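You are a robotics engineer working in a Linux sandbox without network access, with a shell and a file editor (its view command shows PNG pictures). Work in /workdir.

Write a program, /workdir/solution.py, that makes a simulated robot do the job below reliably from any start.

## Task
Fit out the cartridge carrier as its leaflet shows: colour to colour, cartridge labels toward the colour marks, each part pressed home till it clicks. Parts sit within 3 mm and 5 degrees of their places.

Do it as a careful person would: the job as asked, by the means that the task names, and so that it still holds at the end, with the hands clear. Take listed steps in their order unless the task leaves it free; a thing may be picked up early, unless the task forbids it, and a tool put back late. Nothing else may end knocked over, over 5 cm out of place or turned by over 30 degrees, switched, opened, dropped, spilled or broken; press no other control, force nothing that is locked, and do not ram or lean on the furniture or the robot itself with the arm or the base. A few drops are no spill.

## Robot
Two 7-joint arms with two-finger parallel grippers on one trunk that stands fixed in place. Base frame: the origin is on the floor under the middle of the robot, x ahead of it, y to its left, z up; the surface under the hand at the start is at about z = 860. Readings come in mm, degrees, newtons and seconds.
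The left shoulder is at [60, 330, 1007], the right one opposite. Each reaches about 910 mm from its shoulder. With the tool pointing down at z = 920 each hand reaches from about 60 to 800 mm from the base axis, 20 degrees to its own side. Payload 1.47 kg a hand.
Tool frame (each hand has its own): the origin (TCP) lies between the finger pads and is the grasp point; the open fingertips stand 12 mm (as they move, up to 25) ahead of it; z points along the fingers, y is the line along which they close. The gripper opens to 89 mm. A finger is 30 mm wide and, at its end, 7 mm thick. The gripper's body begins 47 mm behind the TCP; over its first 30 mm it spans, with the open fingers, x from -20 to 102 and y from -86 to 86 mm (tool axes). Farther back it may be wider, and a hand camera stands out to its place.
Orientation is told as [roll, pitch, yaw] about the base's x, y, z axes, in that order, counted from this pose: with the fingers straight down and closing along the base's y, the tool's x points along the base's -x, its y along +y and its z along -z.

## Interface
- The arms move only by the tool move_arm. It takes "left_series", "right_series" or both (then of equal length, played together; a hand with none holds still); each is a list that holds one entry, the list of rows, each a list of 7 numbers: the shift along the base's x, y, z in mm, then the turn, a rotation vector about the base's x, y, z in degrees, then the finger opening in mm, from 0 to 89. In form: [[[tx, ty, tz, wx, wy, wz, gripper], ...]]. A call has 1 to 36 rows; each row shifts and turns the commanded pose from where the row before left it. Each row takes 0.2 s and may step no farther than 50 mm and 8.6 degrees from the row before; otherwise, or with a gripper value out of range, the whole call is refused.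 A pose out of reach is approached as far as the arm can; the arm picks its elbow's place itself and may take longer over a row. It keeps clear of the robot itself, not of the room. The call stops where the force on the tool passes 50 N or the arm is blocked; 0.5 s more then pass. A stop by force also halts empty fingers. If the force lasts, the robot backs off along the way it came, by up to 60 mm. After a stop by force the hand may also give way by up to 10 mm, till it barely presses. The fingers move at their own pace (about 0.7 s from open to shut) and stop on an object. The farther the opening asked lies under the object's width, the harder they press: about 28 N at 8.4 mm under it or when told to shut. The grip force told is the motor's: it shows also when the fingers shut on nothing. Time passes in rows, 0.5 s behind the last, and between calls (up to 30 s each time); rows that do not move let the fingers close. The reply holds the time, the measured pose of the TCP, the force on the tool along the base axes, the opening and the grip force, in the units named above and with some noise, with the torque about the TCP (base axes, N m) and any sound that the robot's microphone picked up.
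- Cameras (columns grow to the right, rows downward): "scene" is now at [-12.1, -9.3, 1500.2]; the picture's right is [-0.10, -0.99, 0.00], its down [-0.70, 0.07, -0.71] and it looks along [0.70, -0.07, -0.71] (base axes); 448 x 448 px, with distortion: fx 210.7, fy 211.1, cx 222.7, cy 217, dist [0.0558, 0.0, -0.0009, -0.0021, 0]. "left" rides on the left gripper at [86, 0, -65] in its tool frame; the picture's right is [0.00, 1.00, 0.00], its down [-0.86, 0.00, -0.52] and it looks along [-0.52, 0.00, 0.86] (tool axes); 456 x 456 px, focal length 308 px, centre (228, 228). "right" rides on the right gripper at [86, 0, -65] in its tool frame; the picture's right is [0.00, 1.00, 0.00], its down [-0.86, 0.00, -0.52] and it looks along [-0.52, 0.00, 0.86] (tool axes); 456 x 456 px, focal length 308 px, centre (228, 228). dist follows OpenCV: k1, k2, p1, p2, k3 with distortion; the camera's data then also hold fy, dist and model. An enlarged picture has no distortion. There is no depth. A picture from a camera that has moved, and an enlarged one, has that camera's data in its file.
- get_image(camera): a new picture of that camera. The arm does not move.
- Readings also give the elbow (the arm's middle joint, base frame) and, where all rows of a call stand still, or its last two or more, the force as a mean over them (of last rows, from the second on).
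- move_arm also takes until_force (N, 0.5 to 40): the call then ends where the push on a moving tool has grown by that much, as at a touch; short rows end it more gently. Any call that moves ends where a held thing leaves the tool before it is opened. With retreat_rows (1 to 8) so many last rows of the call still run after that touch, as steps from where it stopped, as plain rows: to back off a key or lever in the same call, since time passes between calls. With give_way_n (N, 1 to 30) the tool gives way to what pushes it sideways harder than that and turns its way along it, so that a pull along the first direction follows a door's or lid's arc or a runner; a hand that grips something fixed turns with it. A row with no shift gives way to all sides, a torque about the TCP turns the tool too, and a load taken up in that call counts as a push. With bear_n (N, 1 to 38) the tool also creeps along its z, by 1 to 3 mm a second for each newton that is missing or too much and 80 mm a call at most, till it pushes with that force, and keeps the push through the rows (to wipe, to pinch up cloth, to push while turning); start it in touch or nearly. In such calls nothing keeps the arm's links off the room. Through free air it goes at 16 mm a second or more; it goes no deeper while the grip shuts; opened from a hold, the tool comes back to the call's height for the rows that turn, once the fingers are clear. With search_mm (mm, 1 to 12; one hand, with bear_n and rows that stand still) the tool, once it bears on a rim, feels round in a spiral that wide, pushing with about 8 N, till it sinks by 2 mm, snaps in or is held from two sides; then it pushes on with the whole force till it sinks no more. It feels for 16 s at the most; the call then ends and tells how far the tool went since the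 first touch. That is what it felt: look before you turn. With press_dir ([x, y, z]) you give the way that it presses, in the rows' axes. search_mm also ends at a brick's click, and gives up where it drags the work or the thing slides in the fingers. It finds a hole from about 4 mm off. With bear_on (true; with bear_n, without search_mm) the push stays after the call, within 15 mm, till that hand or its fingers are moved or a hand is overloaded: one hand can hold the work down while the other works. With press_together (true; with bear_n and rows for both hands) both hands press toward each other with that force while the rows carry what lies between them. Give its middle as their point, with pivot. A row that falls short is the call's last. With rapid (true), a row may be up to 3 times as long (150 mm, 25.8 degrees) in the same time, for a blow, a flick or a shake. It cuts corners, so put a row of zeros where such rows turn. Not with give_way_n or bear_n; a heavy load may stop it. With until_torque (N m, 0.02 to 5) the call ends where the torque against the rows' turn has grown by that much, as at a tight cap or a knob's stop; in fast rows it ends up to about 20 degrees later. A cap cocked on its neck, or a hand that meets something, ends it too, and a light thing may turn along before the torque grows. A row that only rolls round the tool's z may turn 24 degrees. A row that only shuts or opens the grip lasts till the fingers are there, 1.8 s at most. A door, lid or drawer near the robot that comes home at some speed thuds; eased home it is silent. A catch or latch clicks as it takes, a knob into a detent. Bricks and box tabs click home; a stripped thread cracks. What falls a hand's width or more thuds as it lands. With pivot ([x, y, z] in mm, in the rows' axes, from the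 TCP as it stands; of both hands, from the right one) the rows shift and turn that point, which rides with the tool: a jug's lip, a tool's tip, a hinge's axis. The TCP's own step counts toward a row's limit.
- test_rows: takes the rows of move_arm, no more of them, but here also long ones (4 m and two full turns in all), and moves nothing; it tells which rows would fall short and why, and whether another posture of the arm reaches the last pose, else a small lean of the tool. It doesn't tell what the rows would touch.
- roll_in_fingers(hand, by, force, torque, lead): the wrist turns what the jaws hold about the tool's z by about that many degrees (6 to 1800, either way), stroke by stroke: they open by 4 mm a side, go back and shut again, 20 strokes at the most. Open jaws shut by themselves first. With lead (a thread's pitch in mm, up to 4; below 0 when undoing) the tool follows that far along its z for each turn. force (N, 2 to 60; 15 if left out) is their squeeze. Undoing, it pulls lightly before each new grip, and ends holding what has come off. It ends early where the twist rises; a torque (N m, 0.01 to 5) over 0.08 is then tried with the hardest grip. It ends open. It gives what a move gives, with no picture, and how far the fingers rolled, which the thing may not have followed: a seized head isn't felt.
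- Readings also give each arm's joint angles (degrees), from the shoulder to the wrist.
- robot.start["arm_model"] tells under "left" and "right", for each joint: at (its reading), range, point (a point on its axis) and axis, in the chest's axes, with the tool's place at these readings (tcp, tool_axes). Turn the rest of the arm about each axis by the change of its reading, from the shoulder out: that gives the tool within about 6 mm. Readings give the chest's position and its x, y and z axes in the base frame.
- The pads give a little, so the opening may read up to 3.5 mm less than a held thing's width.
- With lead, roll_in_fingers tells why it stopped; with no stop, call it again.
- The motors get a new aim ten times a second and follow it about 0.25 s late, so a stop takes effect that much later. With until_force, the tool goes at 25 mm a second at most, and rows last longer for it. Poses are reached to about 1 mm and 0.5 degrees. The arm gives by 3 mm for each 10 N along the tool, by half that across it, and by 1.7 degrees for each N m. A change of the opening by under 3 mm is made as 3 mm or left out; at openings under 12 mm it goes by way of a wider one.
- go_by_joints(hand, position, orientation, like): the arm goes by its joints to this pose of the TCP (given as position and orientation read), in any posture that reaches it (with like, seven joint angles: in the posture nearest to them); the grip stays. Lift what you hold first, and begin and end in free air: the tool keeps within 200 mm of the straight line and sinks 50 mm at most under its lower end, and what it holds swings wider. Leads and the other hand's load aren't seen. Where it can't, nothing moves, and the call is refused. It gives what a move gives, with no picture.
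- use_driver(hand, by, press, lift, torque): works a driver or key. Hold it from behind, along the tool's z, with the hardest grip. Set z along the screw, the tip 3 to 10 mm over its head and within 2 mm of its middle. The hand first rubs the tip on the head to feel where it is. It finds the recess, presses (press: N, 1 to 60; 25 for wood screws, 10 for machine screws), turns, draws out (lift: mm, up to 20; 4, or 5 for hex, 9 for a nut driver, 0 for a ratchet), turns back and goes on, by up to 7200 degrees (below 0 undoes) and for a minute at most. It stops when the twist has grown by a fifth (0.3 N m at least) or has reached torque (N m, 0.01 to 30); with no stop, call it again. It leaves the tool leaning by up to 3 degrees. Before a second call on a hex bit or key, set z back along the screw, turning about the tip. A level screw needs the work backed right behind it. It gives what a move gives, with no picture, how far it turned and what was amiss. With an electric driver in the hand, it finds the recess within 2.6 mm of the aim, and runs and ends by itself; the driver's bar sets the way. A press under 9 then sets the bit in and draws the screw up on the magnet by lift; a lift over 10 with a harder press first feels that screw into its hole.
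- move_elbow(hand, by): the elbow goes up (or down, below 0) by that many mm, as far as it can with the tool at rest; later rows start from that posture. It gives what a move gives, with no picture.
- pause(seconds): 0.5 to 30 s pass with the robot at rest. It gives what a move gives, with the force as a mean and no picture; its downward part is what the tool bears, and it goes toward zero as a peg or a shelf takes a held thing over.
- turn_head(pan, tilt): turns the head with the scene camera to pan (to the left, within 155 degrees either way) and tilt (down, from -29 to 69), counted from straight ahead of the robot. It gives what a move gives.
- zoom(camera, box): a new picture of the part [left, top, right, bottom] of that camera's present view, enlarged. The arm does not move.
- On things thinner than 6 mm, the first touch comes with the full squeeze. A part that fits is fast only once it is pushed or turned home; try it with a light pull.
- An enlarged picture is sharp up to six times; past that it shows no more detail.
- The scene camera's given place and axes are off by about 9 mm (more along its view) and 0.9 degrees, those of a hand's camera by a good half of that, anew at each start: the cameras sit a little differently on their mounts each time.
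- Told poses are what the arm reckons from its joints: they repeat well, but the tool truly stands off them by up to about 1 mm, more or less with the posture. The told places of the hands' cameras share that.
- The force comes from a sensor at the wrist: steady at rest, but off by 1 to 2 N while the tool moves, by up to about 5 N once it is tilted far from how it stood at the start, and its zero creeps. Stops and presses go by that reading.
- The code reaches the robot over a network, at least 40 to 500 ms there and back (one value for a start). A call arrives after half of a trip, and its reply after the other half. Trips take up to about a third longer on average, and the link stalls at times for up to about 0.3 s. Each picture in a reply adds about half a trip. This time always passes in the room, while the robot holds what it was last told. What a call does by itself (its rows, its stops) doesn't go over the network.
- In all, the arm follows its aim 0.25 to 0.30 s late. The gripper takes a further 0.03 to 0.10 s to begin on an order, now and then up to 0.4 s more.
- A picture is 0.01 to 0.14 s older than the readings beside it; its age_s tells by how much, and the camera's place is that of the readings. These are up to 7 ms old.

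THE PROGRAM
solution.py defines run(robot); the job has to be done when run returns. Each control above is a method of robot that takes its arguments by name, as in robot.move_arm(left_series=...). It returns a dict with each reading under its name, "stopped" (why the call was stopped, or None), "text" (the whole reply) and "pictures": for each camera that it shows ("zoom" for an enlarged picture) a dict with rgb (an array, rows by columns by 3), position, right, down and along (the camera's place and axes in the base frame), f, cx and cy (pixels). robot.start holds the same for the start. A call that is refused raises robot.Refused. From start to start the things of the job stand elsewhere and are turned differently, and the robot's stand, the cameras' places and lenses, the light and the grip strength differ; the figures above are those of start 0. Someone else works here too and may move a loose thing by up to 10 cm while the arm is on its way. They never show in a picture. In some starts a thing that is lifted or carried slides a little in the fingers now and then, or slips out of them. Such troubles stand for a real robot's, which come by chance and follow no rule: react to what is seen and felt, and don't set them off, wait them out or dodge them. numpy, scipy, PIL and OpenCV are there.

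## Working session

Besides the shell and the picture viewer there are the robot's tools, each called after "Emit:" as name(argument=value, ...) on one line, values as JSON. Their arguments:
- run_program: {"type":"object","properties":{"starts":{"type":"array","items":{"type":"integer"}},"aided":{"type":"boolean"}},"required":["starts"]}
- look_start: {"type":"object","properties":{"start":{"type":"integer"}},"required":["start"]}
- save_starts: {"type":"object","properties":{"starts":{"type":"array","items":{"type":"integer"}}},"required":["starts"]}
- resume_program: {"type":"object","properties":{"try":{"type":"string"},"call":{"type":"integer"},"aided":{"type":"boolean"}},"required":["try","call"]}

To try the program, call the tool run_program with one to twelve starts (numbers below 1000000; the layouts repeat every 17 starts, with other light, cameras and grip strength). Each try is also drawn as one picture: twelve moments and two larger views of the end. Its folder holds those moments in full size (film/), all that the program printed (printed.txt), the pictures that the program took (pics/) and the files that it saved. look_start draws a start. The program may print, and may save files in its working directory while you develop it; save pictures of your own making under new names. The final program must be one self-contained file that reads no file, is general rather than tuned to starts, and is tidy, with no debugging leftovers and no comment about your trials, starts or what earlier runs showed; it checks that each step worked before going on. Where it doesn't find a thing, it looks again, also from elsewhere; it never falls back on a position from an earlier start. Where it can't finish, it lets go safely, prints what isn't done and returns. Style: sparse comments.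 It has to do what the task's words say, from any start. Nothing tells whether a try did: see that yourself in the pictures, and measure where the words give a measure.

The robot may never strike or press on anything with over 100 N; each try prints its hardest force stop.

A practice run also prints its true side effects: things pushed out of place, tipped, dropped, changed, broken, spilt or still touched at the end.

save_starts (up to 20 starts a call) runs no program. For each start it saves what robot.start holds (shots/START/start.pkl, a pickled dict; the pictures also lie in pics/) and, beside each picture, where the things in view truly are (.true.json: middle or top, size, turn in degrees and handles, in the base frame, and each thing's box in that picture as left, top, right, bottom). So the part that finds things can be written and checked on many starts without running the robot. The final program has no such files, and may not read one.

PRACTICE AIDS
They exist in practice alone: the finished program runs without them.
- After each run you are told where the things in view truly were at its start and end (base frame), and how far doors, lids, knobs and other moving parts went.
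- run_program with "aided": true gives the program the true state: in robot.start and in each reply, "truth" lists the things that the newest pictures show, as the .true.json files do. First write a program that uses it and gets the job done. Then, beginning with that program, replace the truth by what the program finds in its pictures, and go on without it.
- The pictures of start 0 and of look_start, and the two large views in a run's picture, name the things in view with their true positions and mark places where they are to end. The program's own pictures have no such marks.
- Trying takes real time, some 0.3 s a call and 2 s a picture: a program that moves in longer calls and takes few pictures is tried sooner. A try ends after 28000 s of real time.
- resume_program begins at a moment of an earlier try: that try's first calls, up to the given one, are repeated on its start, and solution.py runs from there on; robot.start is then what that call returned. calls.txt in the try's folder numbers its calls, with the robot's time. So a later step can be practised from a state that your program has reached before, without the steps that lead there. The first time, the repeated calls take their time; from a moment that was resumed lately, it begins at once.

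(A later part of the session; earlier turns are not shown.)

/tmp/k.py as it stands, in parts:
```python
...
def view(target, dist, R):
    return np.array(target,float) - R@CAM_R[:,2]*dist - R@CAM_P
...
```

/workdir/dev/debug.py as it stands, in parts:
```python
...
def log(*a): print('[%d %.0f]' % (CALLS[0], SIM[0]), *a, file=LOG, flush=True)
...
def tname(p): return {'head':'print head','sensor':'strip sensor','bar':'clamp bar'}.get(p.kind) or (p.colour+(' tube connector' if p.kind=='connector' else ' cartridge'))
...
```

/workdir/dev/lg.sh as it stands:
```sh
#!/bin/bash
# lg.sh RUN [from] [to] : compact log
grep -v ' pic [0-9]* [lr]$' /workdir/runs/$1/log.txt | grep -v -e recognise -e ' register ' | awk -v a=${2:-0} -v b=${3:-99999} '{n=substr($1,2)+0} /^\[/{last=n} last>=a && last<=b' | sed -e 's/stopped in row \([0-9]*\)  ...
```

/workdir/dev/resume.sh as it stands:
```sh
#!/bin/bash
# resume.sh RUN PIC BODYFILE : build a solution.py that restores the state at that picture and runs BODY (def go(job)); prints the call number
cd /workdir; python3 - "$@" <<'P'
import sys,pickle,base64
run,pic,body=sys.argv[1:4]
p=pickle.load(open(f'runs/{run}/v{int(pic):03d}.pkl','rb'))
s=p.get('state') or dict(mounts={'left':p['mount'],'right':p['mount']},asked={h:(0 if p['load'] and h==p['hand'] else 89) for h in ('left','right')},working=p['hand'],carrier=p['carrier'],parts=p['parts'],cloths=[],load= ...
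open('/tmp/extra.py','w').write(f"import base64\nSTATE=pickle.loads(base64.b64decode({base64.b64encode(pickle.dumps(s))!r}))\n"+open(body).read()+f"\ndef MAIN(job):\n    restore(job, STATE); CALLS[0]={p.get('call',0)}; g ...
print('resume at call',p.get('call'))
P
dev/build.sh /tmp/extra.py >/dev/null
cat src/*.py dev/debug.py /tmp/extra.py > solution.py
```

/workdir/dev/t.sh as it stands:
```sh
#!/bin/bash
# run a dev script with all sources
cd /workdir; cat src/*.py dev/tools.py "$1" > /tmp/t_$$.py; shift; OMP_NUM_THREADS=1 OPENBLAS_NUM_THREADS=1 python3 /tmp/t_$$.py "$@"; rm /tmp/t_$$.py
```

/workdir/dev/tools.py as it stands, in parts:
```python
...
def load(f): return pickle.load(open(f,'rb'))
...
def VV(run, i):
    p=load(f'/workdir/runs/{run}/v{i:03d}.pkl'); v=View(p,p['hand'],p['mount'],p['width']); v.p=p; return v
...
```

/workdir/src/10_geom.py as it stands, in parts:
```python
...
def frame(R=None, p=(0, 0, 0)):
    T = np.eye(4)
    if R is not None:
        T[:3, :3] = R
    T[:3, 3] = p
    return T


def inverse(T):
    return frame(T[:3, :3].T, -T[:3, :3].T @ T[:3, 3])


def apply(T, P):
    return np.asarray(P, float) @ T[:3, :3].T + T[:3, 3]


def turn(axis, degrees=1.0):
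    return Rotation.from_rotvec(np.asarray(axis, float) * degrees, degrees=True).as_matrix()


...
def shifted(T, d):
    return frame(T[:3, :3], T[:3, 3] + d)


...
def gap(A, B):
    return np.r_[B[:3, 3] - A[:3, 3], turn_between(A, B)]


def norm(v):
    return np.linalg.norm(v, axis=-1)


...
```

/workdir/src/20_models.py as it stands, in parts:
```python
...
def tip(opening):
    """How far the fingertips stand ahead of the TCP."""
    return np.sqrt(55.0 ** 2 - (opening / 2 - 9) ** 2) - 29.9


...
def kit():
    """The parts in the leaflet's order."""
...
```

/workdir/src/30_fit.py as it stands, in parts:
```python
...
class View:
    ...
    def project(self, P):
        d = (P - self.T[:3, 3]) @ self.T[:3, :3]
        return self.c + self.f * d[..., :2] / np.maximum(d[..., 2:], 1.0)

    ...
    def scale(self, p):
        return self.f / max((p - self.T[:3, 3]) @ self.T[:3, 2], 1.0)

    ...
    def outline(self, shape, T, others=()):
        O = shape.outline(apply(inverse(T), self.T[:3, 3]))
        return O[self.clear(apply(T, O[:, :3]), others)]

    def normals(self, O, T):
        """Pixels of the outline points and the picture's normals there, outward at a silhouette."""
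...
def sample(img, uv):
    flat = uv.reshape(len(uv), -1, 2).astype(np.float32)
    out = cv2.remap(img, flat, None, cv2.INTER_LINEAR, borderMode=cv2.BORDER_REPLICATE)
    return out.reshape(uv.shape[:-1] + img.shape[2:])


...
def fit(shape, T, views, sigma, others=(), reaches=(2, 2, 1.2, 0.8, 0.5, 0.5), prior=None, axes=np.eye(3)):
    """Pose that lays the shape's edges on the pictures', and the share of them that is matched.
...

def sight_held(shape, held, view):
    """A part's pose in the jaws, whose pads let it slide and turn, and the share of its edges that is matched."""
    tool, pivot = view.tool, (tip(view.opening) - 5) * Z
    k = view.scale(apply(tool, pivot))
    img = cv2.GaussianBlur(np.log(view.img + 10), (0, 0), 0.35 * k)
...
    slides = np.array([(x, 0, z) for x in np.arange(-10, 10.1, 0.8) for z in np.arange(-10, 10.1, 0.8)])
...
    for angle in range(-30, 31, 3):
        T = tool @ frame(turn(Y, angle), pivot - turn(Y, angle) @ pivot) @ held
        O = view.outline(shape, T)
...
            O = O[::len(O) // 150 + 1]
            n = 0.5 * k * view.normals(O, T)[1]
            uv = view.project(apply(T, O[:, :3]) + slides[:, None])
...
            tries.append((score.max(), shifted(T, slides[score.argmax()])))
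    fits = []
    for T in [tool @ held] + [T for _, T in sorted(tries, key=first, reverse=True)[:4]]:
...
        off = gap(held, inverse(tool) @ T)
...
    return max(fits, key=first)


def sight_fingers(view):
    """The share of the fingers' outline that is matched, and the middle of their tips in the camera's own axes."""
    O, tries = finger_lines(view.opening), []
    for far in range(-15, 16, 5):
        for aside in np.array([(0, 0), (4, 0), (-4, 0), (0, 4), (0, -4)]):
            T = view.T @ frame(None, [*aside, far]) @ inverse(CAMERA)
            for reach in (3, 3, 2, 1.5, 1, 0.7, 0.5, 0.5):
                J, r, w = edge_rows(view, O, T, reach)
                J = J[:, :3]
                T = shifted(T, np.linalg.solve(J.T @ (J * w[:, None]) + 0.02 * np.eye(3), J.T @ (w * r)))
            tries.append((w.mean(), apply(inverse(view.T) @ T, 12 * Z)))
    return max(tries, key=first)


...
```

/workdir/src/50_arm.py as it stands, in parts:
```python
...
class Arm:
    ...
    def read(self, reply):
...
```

Emit:
resume_program(try="012_start6", call=461, aided=true)

```text
start 6: the program ran to its end; ended at 1017 s after 11 calls; force stops 1, the hardest at 50 N; side effects: pc yellow is still touched; picture: runs/013_start6/film.png
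truly, at the start (base frame, mm): print head middle [594.0, -205.0, 874.0], turned -37.0 degrees; strip sensor middle [443.0, -335.0, 874.0], turned 88.0 degrees; black cartridge middle [517.0, 224.0, 879.0], turned -51.0 degrees; grey cartridge middle [531.0, 134.0, 875.0], turned -32.0 degrees; blue cartridge middle [480.0, 165.0, 875.0], turned -143.0 degrees; pink cartridge middle [625.0, 225.0, 875.0], turned -167.0 degrees; yellow cartridge middle [531.0, 71.0, 875.0], turned -56.0 degrees; black tube connector middle [496.0, -179.0, 872.0], turned -168.0 degrees; grey tube connector middle [480.0, 79.0, 872.0], turned 83.0 degrees; blue tube connector middle [515.0, -136.0, 872.0], turned -70.0 degrees; pink tube connector middle [468.0, -211.0, 872.0], turned 77.0 degrees; yellow tube connector middle [647.0, -228.0, 872.0], turned 31.0 degrees; clamp bar middle [468.0, -50.0, 872.0], turned -90.0 degrees; green job board middle [546.0, -50.0, 867.0], turned -90.0 degrees; carrier body middle [571.0, -65.0, 903.0], turned -90.0 degrees; teal t-shirt middle [558.0, 380.0, 882.0], its own corners (two of the hem, then the upper outer ends) [[507.0, 357.0, 863.0], [562.0, 386.0, 862.0], [590.0, 318.0, 861.0], [514.0, 495.0, 861.0]], the middle of its top edge [603.0, 415.0, 862.0], 22% lying open
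truly, at the end (base frame, mm): print head middle [540.0, -49.0, 885.0], turned -75.0 degrees; strip sensor middle [564.0, -137.0, 891.0], turned 106.0 degrees; black cartridge middle [526.0, -9.0, 919.0], turned -74.0 degrees; grey cartridge middle [358.0, -89.0, 869.0], turned 162.0 degrees; blue cartridge middle [535.0, -52.0, 927.0], turned -98.0 degrees; pink cartridge middle [306.0, -36.0, 869.0], turned 169.0 degrees; yellow cartridge middle [328.0, 25.0, 952.0], turned 0.0 degrees; black tube connector middle [496.0, -180.0, 872.0], turned -104.0 degrees; grey tube connector middle [480.0, 79.0, 872.0], turned 19.0 degrees; blue tube connector middle [517.0, -135.0, 872.0], turned 9.0 degrees; pink tube connector middle [468.0, -211.0, 872.0], turned 13.0 degrees; yellow tube connector middle [646.0, -229.0, 872.0], turned -33.0 degrees; clamp bar middle [467.0, -50.0, 872.0], turned -90.0 degrees; carrier body middle [547.0, -62.0, 911.0], turned -74.0 degrees; green job board middle [545.0, -50.0, 867.0], turned -90.0 degrees; teal t-shirt middle [558.0, 380.0, 882.0], its own corners (two of the hem, then the upper outer ends) [[507.0, 357.0, 863.0], [562.0, 386.0, 862.0], [590.0, 318.0, 861.0], [514.0, 495.0, 861.0]], the middle of its top edge [603.0, 415.0, 862.0], 22% lying open
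[[-0.4  0.  -0.9]
 [ 0.   1.   0. ]
 [ 0.9  0.  -0.4]]
21
0 1005.6 [507.9  85.5 963.5] [ 40.  46.  15.  50. -20. 100. -60.] 50.0 None
3 1007.0 [481.4  76.4 960. ] [ 35.  47.  20.  50. -13. 104. -73.] 50.0 None
6 1008.4 [453.6  66.1 960.6] [ 29.  47.  25.  52.  -7. 108. -84.] 50.0 None
9 1009.7 [426.8  55.4 960. ] [ 23.  46.  30.  57.  -1. 110. -96.] 50.0 None
12 1011.0 [400.3  45.5 959.8] [  18.   47.   34.   61.    5.  113. -106.] 50.0 None
15 1012.2 [373.5  36.  960.6] [  12.   48.   39.   68.   11.  113. -118.] 50.0 None
18 1013.5 [345.8  24.7 959.5] [   6.   49.   43.   75.   16.  113. -129.] 50.0 None
[[328.0, 25.0, 953.0]]
[[328.0, 25.0, 952.0]]
seated 6 calls 11 sim 1017.0 real 379
```

```bash
cd /workdir
python3 - <<'E'
s=open('/workdir/src/30_fit.py').read()
a=s.index('def sight_held'); b=s.index('def sight_fingers')
s=s[:a]+'''def sight_held(shape, held, view):
    """A part's pose in the jaws, whose pads let it slide and turn, and the share of its edges that is matched."""
    tool, pivot = view.tool, (tip(view.opening) - 5) * Z
    k = view.scale(apply(tool, pivot))
    img = cv2.GaussianBlur(np.log(view.img + 10), (0, 0), 0.35 * k)
    usual = len(view.outline(shape, tool @ held))
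    slides = np.array([(x, 0, z) for x in np.arange(-10, 10.1, 0.8) for z in np.arange(-10, 10.1, 0.8)])
    doubt, slides, tries = norm(slides) / 100, slides @ tool[:3, :3].T, []
    for angle in range(-30, 31, 3):
        T = tool @ frame(turn(Y, angle), pivot - turn(Y, angle) @ pivot) @ held
        O = view.outline(shape, T)
        if len(O) > 0.7 * usual:
            O = O[::len(O) // 150 + 1]
            n = 0.5 * k * view.normals(O, T)[1]
            uv = view.project(apply(T, O[:, :3]) + slides[:, None])
            edge = np.minimum(norm(sample(img, uv + n) - sample(img, uv - n)) / 0.3, 1)
            score = edge.mean(1) - doubt - abs(angle) / 300
            tries.append((score.max(), shifted(T, slides[score.argmax()])))
    fits = []
    for T in [tool @ held] + [T for _, T in sorted(tries, key=first, reverse=True)[:4]]:
        T, share = fit(shape, T, [view], [1, 0.3, 1, 0.3, 3, 0.3], (), (1.2, 1.2, 0.8, 0.8, 0.5, 0.4), axes=tool)
        share *= min(len(view.outline(shape, T)) / max(usual, 1), 1)
        off = gap(held, inverse(tool) @ T)
        fits.append((share - norm(off[:3]) / 100 - norm(off[3:]) / 300, inverse(tool) @ T))
    return max(fits, key=first)


'''+s[b:]
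open('/workdir/src/30_fit.py','w').write(s)
E
cat > dev/held_test.py <<'E'
extra=float(sys.argv[1]); rows=[]
def tr(p,part):
    th=p['truth']; th=th.get('things',th) if isinstance(th,dict) else th
    return next((t for t in th or [] if t['name']==tname(part)),None)
K={p.name:p for p in kit()}
for run in sys.argv[2:]:
    prev=None
    for f in sorted(glob.glob(f'/workdir/runs/{run}/v*.pkl')):
        i=int(f[-7:-4]); p=load(f)
        if not p['load']: prev=None; continue
        if prev is not None and prev[0]==p['load'][0] and norm(prev[1]-p['T'][:3,3])<0.5: continue
        name,held,aim=p['load']; part=K[name]
        if prev is not None: held=prev[2]
        prev=(name,p['T'][:3,3],held)
        v=VV(run,i); v.opening=p['width']+extra
        m,H=sight_held(part.shape,held,v); t=tr(p,part)
        if t is None: continue
        def err(H):
            T=v.tool@H; return (np.array(t['centre'])-apply(T,Z*part.size[2]/2))@v.tool[:3,:3], t['tilt']-np.degrees(np.arccos(T[2,2]))
        e0,a0=err(held); e1,a1=err(H); rows.append((part.kind,aim,m,*e0,a0,*e1,a1))
        if m<0.4 or norm(e1)>1.8 or abs(a1)>2.5: print(run,i,name,aim,'%.2f'%m,'before',e0.round(1),'%.0f'%a0,'after',e1.round(1),'%.0f'%a1,flush=True)
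for k in sorted({r[:2] for r in rows}):
    A=np.array([r[2:] for r in rows if r[:2]==k]); print(k,len(A),'share',A[:,0].min().round(2),'before',np.sqrt((A[:,1:5]**2).mean(0)).round(1),'after',np.sqrt((A[:,5:]**2).mean(0)).round(1),'bias',A[:,5:].mean(0).round(1))
E
(dev/t.sh dev/held_test.py 3.5 012_start4 012_start6 012_start10 > /tmp/h35.txt &  dev/t.sh dev/held_test.py 0 012_start4 012_start6 012_start10 > /tmp/h0.txt; wait); cat /tmp/h35.txt; echo; grep '^(' /tmp/h0.txt
```

```text
012_start4 32 orange sensor stand 0.49 before [ 1.4 -0.6  0.5] -0 after [ 2.1 -0.5 -0.9] -2
012_start4 37 orange sensor stand 0.55 before [ 1.7 -0.4  0.4] -0 after [ 1.8 -0.3 -1. ] 0
012_start4 38 orange sensor shift 0.39 before [ 0.1  0.3 -0.3] -0 after [-0.1  0.3 -1.4] 0
012_start6 28 orange sensor shift 0.47 before [-0.6 -0.1  0.8] -0 after [ 1.5 -0.1 -1.2] -0
012_start6 32 orange sensor stand 0.53 before [ 0.9 -0.7 -0.3] -0 after [ 1.7 -0.7 -1.3] -2
012_start6 37 orange sensor stand 0.54 before [ 0.8 -0.5 -0.4] 0 after [ 2.  -0.4 -1.8] -0
012_start6 38 orange sensor shift 0.43 before [-0.8  0.2 -1.3] -1 after [-0.3  0.3 -2.1] -1
012_start6 42 orange sensor stand 0.51 before [ 1.  -0.4  0.4] -0 after [ 1.7 -0.3 -1.1] -0
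012_start6 43 orange sensor shift 0.43 before [ 0.2 -0.2 -1.2] 0 after [ 0.4 -0.1 -2.2] 0
012_start6 47 orange sensor stand 0.51 before [ 0.7 -1.   0. ] -0 after [ 1.5 -0.9 -1.4] 0
012_start6 51 orange sensor fit 0.58 before [ 0.4 -0.7  0. ] nan after [ 3.2 -0.6 -3.3] -1
012_start6 52 orange sensor fit 0.53 before [0.  0.2 0.2] 1 after [ 1.5  0.1 -1.4] nan
012_start6 57 black cartridge shift 0.59 before [-2.7  0.1 -1.2] 0 after [-0.4 -0.  -1.9] -0
012_start6 66 black cartridge fit 0.49 before [ 0.2 -0.2  2.1] 1 after [ 1.6  0.1 -1.7] 1
012_start6 71 grey cartridge stand 0.43 before [ 3.4 -0.1 -0.2] 0 after [ 3.2 -0.1 -1.7] -0
012_start6 75 grey cartridge fit 0.46 before [-1.  -0.5 -0.1] nan after [ 0.5 -0.5 -1.8] -0
012_start6 76 grey cartridge fit 0.39 before [-0.4  0.9  0.1] 0 after [ 1.2  1.  -1.6] 1
012_start6 81 blue cartridge stand 0.61 before [-2.1  1.2 -0.1] -0 after [-0.4  1.2 -1.7] -0
012_start6 86 blue cartridge fit 0.55 before [-0.7  0.6  0.3] 1 after [ 1.   0.7 -1.5] -0
012_start6 95 pink cartridge stand 0.62 before [ 1.2  1.2 -1.3] -0 after [ 1.5  1.1 -2. ] -0
012_start6 106 pink cartridge fit 0.49 before [-0.3  0.1  0.1] 0 after [ 1.1  0.3 -1.8] -0
012_start6 121 yellow cartridge fit 0.51 before [-0.3 -0.6  1.2] nan after [ 1.8 -0.3 -0.9] -1
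012_start6 127 black connector stand 0.34 before [ 1.9 -0.4 -1.6] 3 after [ 0.8 -0.7 -0.8] 1
012_start6 131 black connector fit 0.38 before [-1.2 -0.4  0.5] -0 after [-0.6 -0.4  0.5] -1
012_start6 132 black connector fit 0.36 before [-0.7  0.7  0.3] 0 after [-0.3  0.8  0.5] 0
012_start6 137 grey connector stand 0.35 before [-0.  -0.4  0.9] 1 after [ 0.8 -0.3  0.1] 1
012_start6 142 grey connector fit 0.38 before [-0.7 -0.6 -0.1] nan after [-1.  -0.6 -0.1] -1
012_start6 143 grey connector fit 0.36 before [-0.7  1.   0.7] -0 after [-1.4  1.   1. ] 1
012_start6 156 white bar shift 0.56 before [ 1.5  1.1 -1.6] nan after [ 1.1  1.2 -1.3] nan
012_start10 35 amber head shift 0.51 before [ 0.6 -0.  -2.3] -0 after [ 1.8 -0.  -2.6] -1
012_start10 39 amber head fit 0.59 before [-0.6 -0.6 -0. ] -0 after [ 0.8 -0.7 -1.6] -1
012_start10 45 orange sensor shift 0.48 before [-1.7  0.8 -0.8] 1 after [ 0.   0.5 -1.9] 1
012_start10 53 orange sensor fit 0.52 before [-1.3 -0.2  0.4] nan after [ 2.2 -0.2 -3.7] nan
012_start10 54 orange sensor fit 0.45 before [-0.1 -0.1  0.3] 0 after [ 1.4 -0.3 -1.2] 0
012_start10 59 black cartridge shift 0.61 before [ 2.7  0.7 -1. ] -0 after [ 2.3  0.5 -1.5] 0
012_start10 63 black cartridge stand 0.52 before [0.6 0.5 0.7] -0 after [ 1.4  0.3 -1.1] -0
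012_start10 67 black cartridge fit 0.59 before [-0.7  0.1 -0.1] nan after [ 0.4  0.1 -1.8] -1
012_start10 68 black cartridge fit 0.52 before [ 0.4  0.6 -0. ] 0 after [ 1.7  0.5 -1.8] nan
012_start10 73 grey cartridge stand 0.56 before [ 1.3 -1.7 -2.2] 0 after [ 1.9 -1.8 -2.4] -1
012_start10 78 grey cartridge fit 0.45 before [-0.9  0.3  0.6] nan after [ 0.7  0.5 -1.7] nan
012_start10 79 grey cartridge fit 0.52 before [ 0.3 -0.2  0.8] -0 after [ 1.9 -0.1 -1.6] -1
012_start10 84 blue cartridge shift 0.51 before [ 2.4  1.7 -0.3] -0 after [ 2.5  1.5 -0.6] 1
012_start10 88 blue cartridge stand 0.61 before [ 2.8  0.6 -3. ] -0 after [ 2.3  0.3 -2.4] -1
012_start10 92 blue cartridge fit 0.56 before [-0.7  0.3 -0. ] nan after [ 1.   0.2 -2. ] nan
012_start10 93 blue cartridge fit 0.51 before [ 0.7  0.7 -0.1] 0 after [ 2.4  0.6 -2.1] -0
012_start10 98 pink cartridge shift 0.51 before [ 0.9  0.7 -0.2] -0 after [ 2.   0.7 -0.5] 1
012_start10 102 pink cartridge stand 0.61 before [ 2.9  0.5 -2. ] -0 after [ 2.4  0.5 -1.6] -0
012_start10 107 pink cartridge fit 0.59 before [ 0.3  0.2 -0.8] 1 after [ 2.1  0.3 -2.2] -1
012_start10 116 yellow cartridge stand 0.57 before [ 1.4 -1.  -1.9] -0 after [ 1.6 -1.1 -2. ] -0
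012_start10 120 yellow cartridge fit 0.57 before [-0.6  0.1 -0. ] nan after [ 1.3 -0.1 -1.3] nan
012_start10 121 yellow cartridge fit 0.51 before [-0.   0.6  0.1] -0 after [ 1.9  0.4 -1.2] -1
012_start10 130 black connector fit 0.34 before [-1.2 -0.3  0.2] nan after [-0.5 -0.5  0.2] -0
012_start10 131 black connector fit 0.33 before [-0.2  0.7 -0. ] -0 after [0.4 0.6 0.1] nan
012_start10 136 grey connector shift 0.37 before [-3.1  0.8  0.3] -3 after [-1.3  0.4  0.5] -1
012_start10 140 grey connector stand 0.43 before [-0.2 -1.3 -2.5] 0 after [ 0.3 -1.3 -1.2] -0
012_start10 151 grey connector fit 0.37 before [-1.3  0.3  0.4] nan after [-1.3  0.3  0.6] -1
012_start10 152 grey connector fit 0.32 before [0.6 0.2 0.2] 0 after [0.1 0.2 0.8] 0
012_start10 161 blue connector stand 0.32 before [ 0.8 -0.7 -2.6] -0 after [ 0.4 -1.   0. ] 1
012_start10 165 blue connector fit 0.36 before [-1.2 -0.6  0.1] nan after [-0.6 -0.6 -0.2] -1
012_start10 166 blue connector fit 0.30 before [-0.   0.2  1. ] 0 after [1.  0.2 0.3] 0
('bar', 'shift') 1 share 0.56 before [1.5 1.1 1.6 nan] after [1.1 1.2 1.3 nan] bias [ 1.1  1.2 -1.3  nan]
('cartridge', 'fit') 21 share 0.39 before [0.6 0.5 0.7 nan] after [1.3 0.5 1.6 nan] bias [ 1.2  0.2 -1.5  nan]
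('cartridge', 'shift') 6 share 0.51 before [2.  0.9 0.8 0.2] after [1.6 0.8 1.2 1. ] bias [ 1.   0.5 -1.1  0.1]
('cartridge', 'stand') 11 share 0.43 before [1.9 0.8 1.5 0.1] after [1.8 0.9 1.7 0.4] bias [ 1.6 -0.1 -1.7 -0.3]
('connector', 'fit') 10 share 0.3 before [0.9 0.6 0.5 nan] after [0.8 0.6 0.5 nan] bias [-0.4  0.1  0.4  nan]
('connector', 'shift') 2 share 0.37 before [2.4 0.7 0.6 2.4] after [1.  0.4 0.4 0.6] bias [-0.9  0.4  0.4 -0.6]
('connector', 'stand') 6 share 0.32 before [1.1 0.7 1.7 1.5] after [0.8 0.8 0.7 0.7] bias [ 0.7 -0.6 -0.3  0.4]
('head', 'fit') 6 share 0.58 before [0.7 0.6 0.7 nan] after [0.7 0.5 1.1 nan] bias [ 0.6 -0.1 -1.   nan]
('head', 'shift') 2 share 0.47 before [0.4 0.9 1.9 nan] after [1.3 1.  2.  0.7] bias [ 1.  -0.7 -1.8 -0.6]
('sensor', 'fit') 4 share 0.45 before [0.7 0.4 0.3 nan] after [2.2 0.4 2.6 nan] bias [ 2.1 -0.3 -2.4  nan]
('sensor', 'shift') 8 share 0.39 before [0.8 0.4 0.8 0.6] after [0.7 0.3 1.7 0.6] bias [ 0.3  0.1 -1.7  0.1]
('sensor', 'stand') 8 share 0.49 before [1.1 0.6 0.4 0.1] after [1.7 0.6 1.2 0.9] bias [ 1.7 -0.5 -1.1 -0.5]

('bar', 'shift') 1 share 0.65 before [1.5 1.1 1.6 nan] after [1.1 1.2 1.2 nan] bias [ 1.1  1.2 -1.2  nan]
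('cartridge', 'fit') 21 share 0.52 before [0.6 0.5 0.7 nan] after [1.1 0.5 1.4 nan] bias [ 1.   0.2 -1.3  nan]
('cartridge', 'shift') 6 share 0.61 before [2.  0.9 0.8 0.2] after [1.5 0.9 0.9 1.1] bias [ 0.9  0.6 -0.8  0.2]
('cartridge', 'stand') 11 share 0.56 before [1.9 0.8 1.5 0.1] after [1.7 0.9 1.6 0.5] bias [ 1.4 -0.1 -1.4 -0. ]
('connector', 'fit') 10 share 0.39 before [0.9 0.6 0.5 nan] after [0.8 0.6 0.6 0.9] bias [-0.5  0.1  0.5 -0.2]
('connector', 'shift') 2 share 0.62 before [2.4 0.7 0.6 2.4] after [0.8 0.4 0.2 0.5] bias [-0.8  0.4  0.2 -0.5]
('connector', 'stand') 6 share 0.38 before [1.1 0.7 1.7 1.5] after [0.6 0.8 0.6 1.1] bias [-0.  -0.6  0.4  0.9]
('head', 'fit') 6 share 0.58 before [0.7 0.6 0.7 nan] after [0.3 0.5 0.8 nan] bias [ 0.2 -0.1 -0.6  nan]
('head', 'shift') 2 share 0.5 before [0.4 0.9 1.9 nan] after [0.5 1.  1.3 0.4] bias [ 0.4 -0.8 -1.2 -0.2]
('sensor', 'fit') 4 share 0.69 before [0.7 0.4 0.3 nan] after [1.5 0.4 1.6 nan] bias [ 1.4 -0.2 -1.6  nan]
('sensor', 'shift') 8 share 0.48 before [0.8 0.4 0.8 0.6] after [1.  0.2 0.9 nan] bias [-0.5  0.  -0.7  nan]
('sensor', 'stand') 8 share 0.62 before [1.1 0.6 0.4 0.1] after [0.7 0.6 0.6 1. ] bias [ 0.6 -0.6  0.   0.1]/tmp/t_2934.py:1469: RuntimeWarning: invalid value encountered in arccos
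  T=v.tool@H; return (np.array(t['centre'])-apply(T,Z*part.size[2]/2))@v.tool[:3,:3], t['tilt']-np.degrees(np.arccos(T[2,2]))
/tmp/t_2935.py:1469: RuntimeWarning: invalid value encountered in arccos
  T=v.tool@H; return (np.array(t['centre'])-apply(T,Z*part.size[2]/2))@v.tool[:3,:3], t['tilt']-np.degrees(np.arccos(T[2,2]))
```

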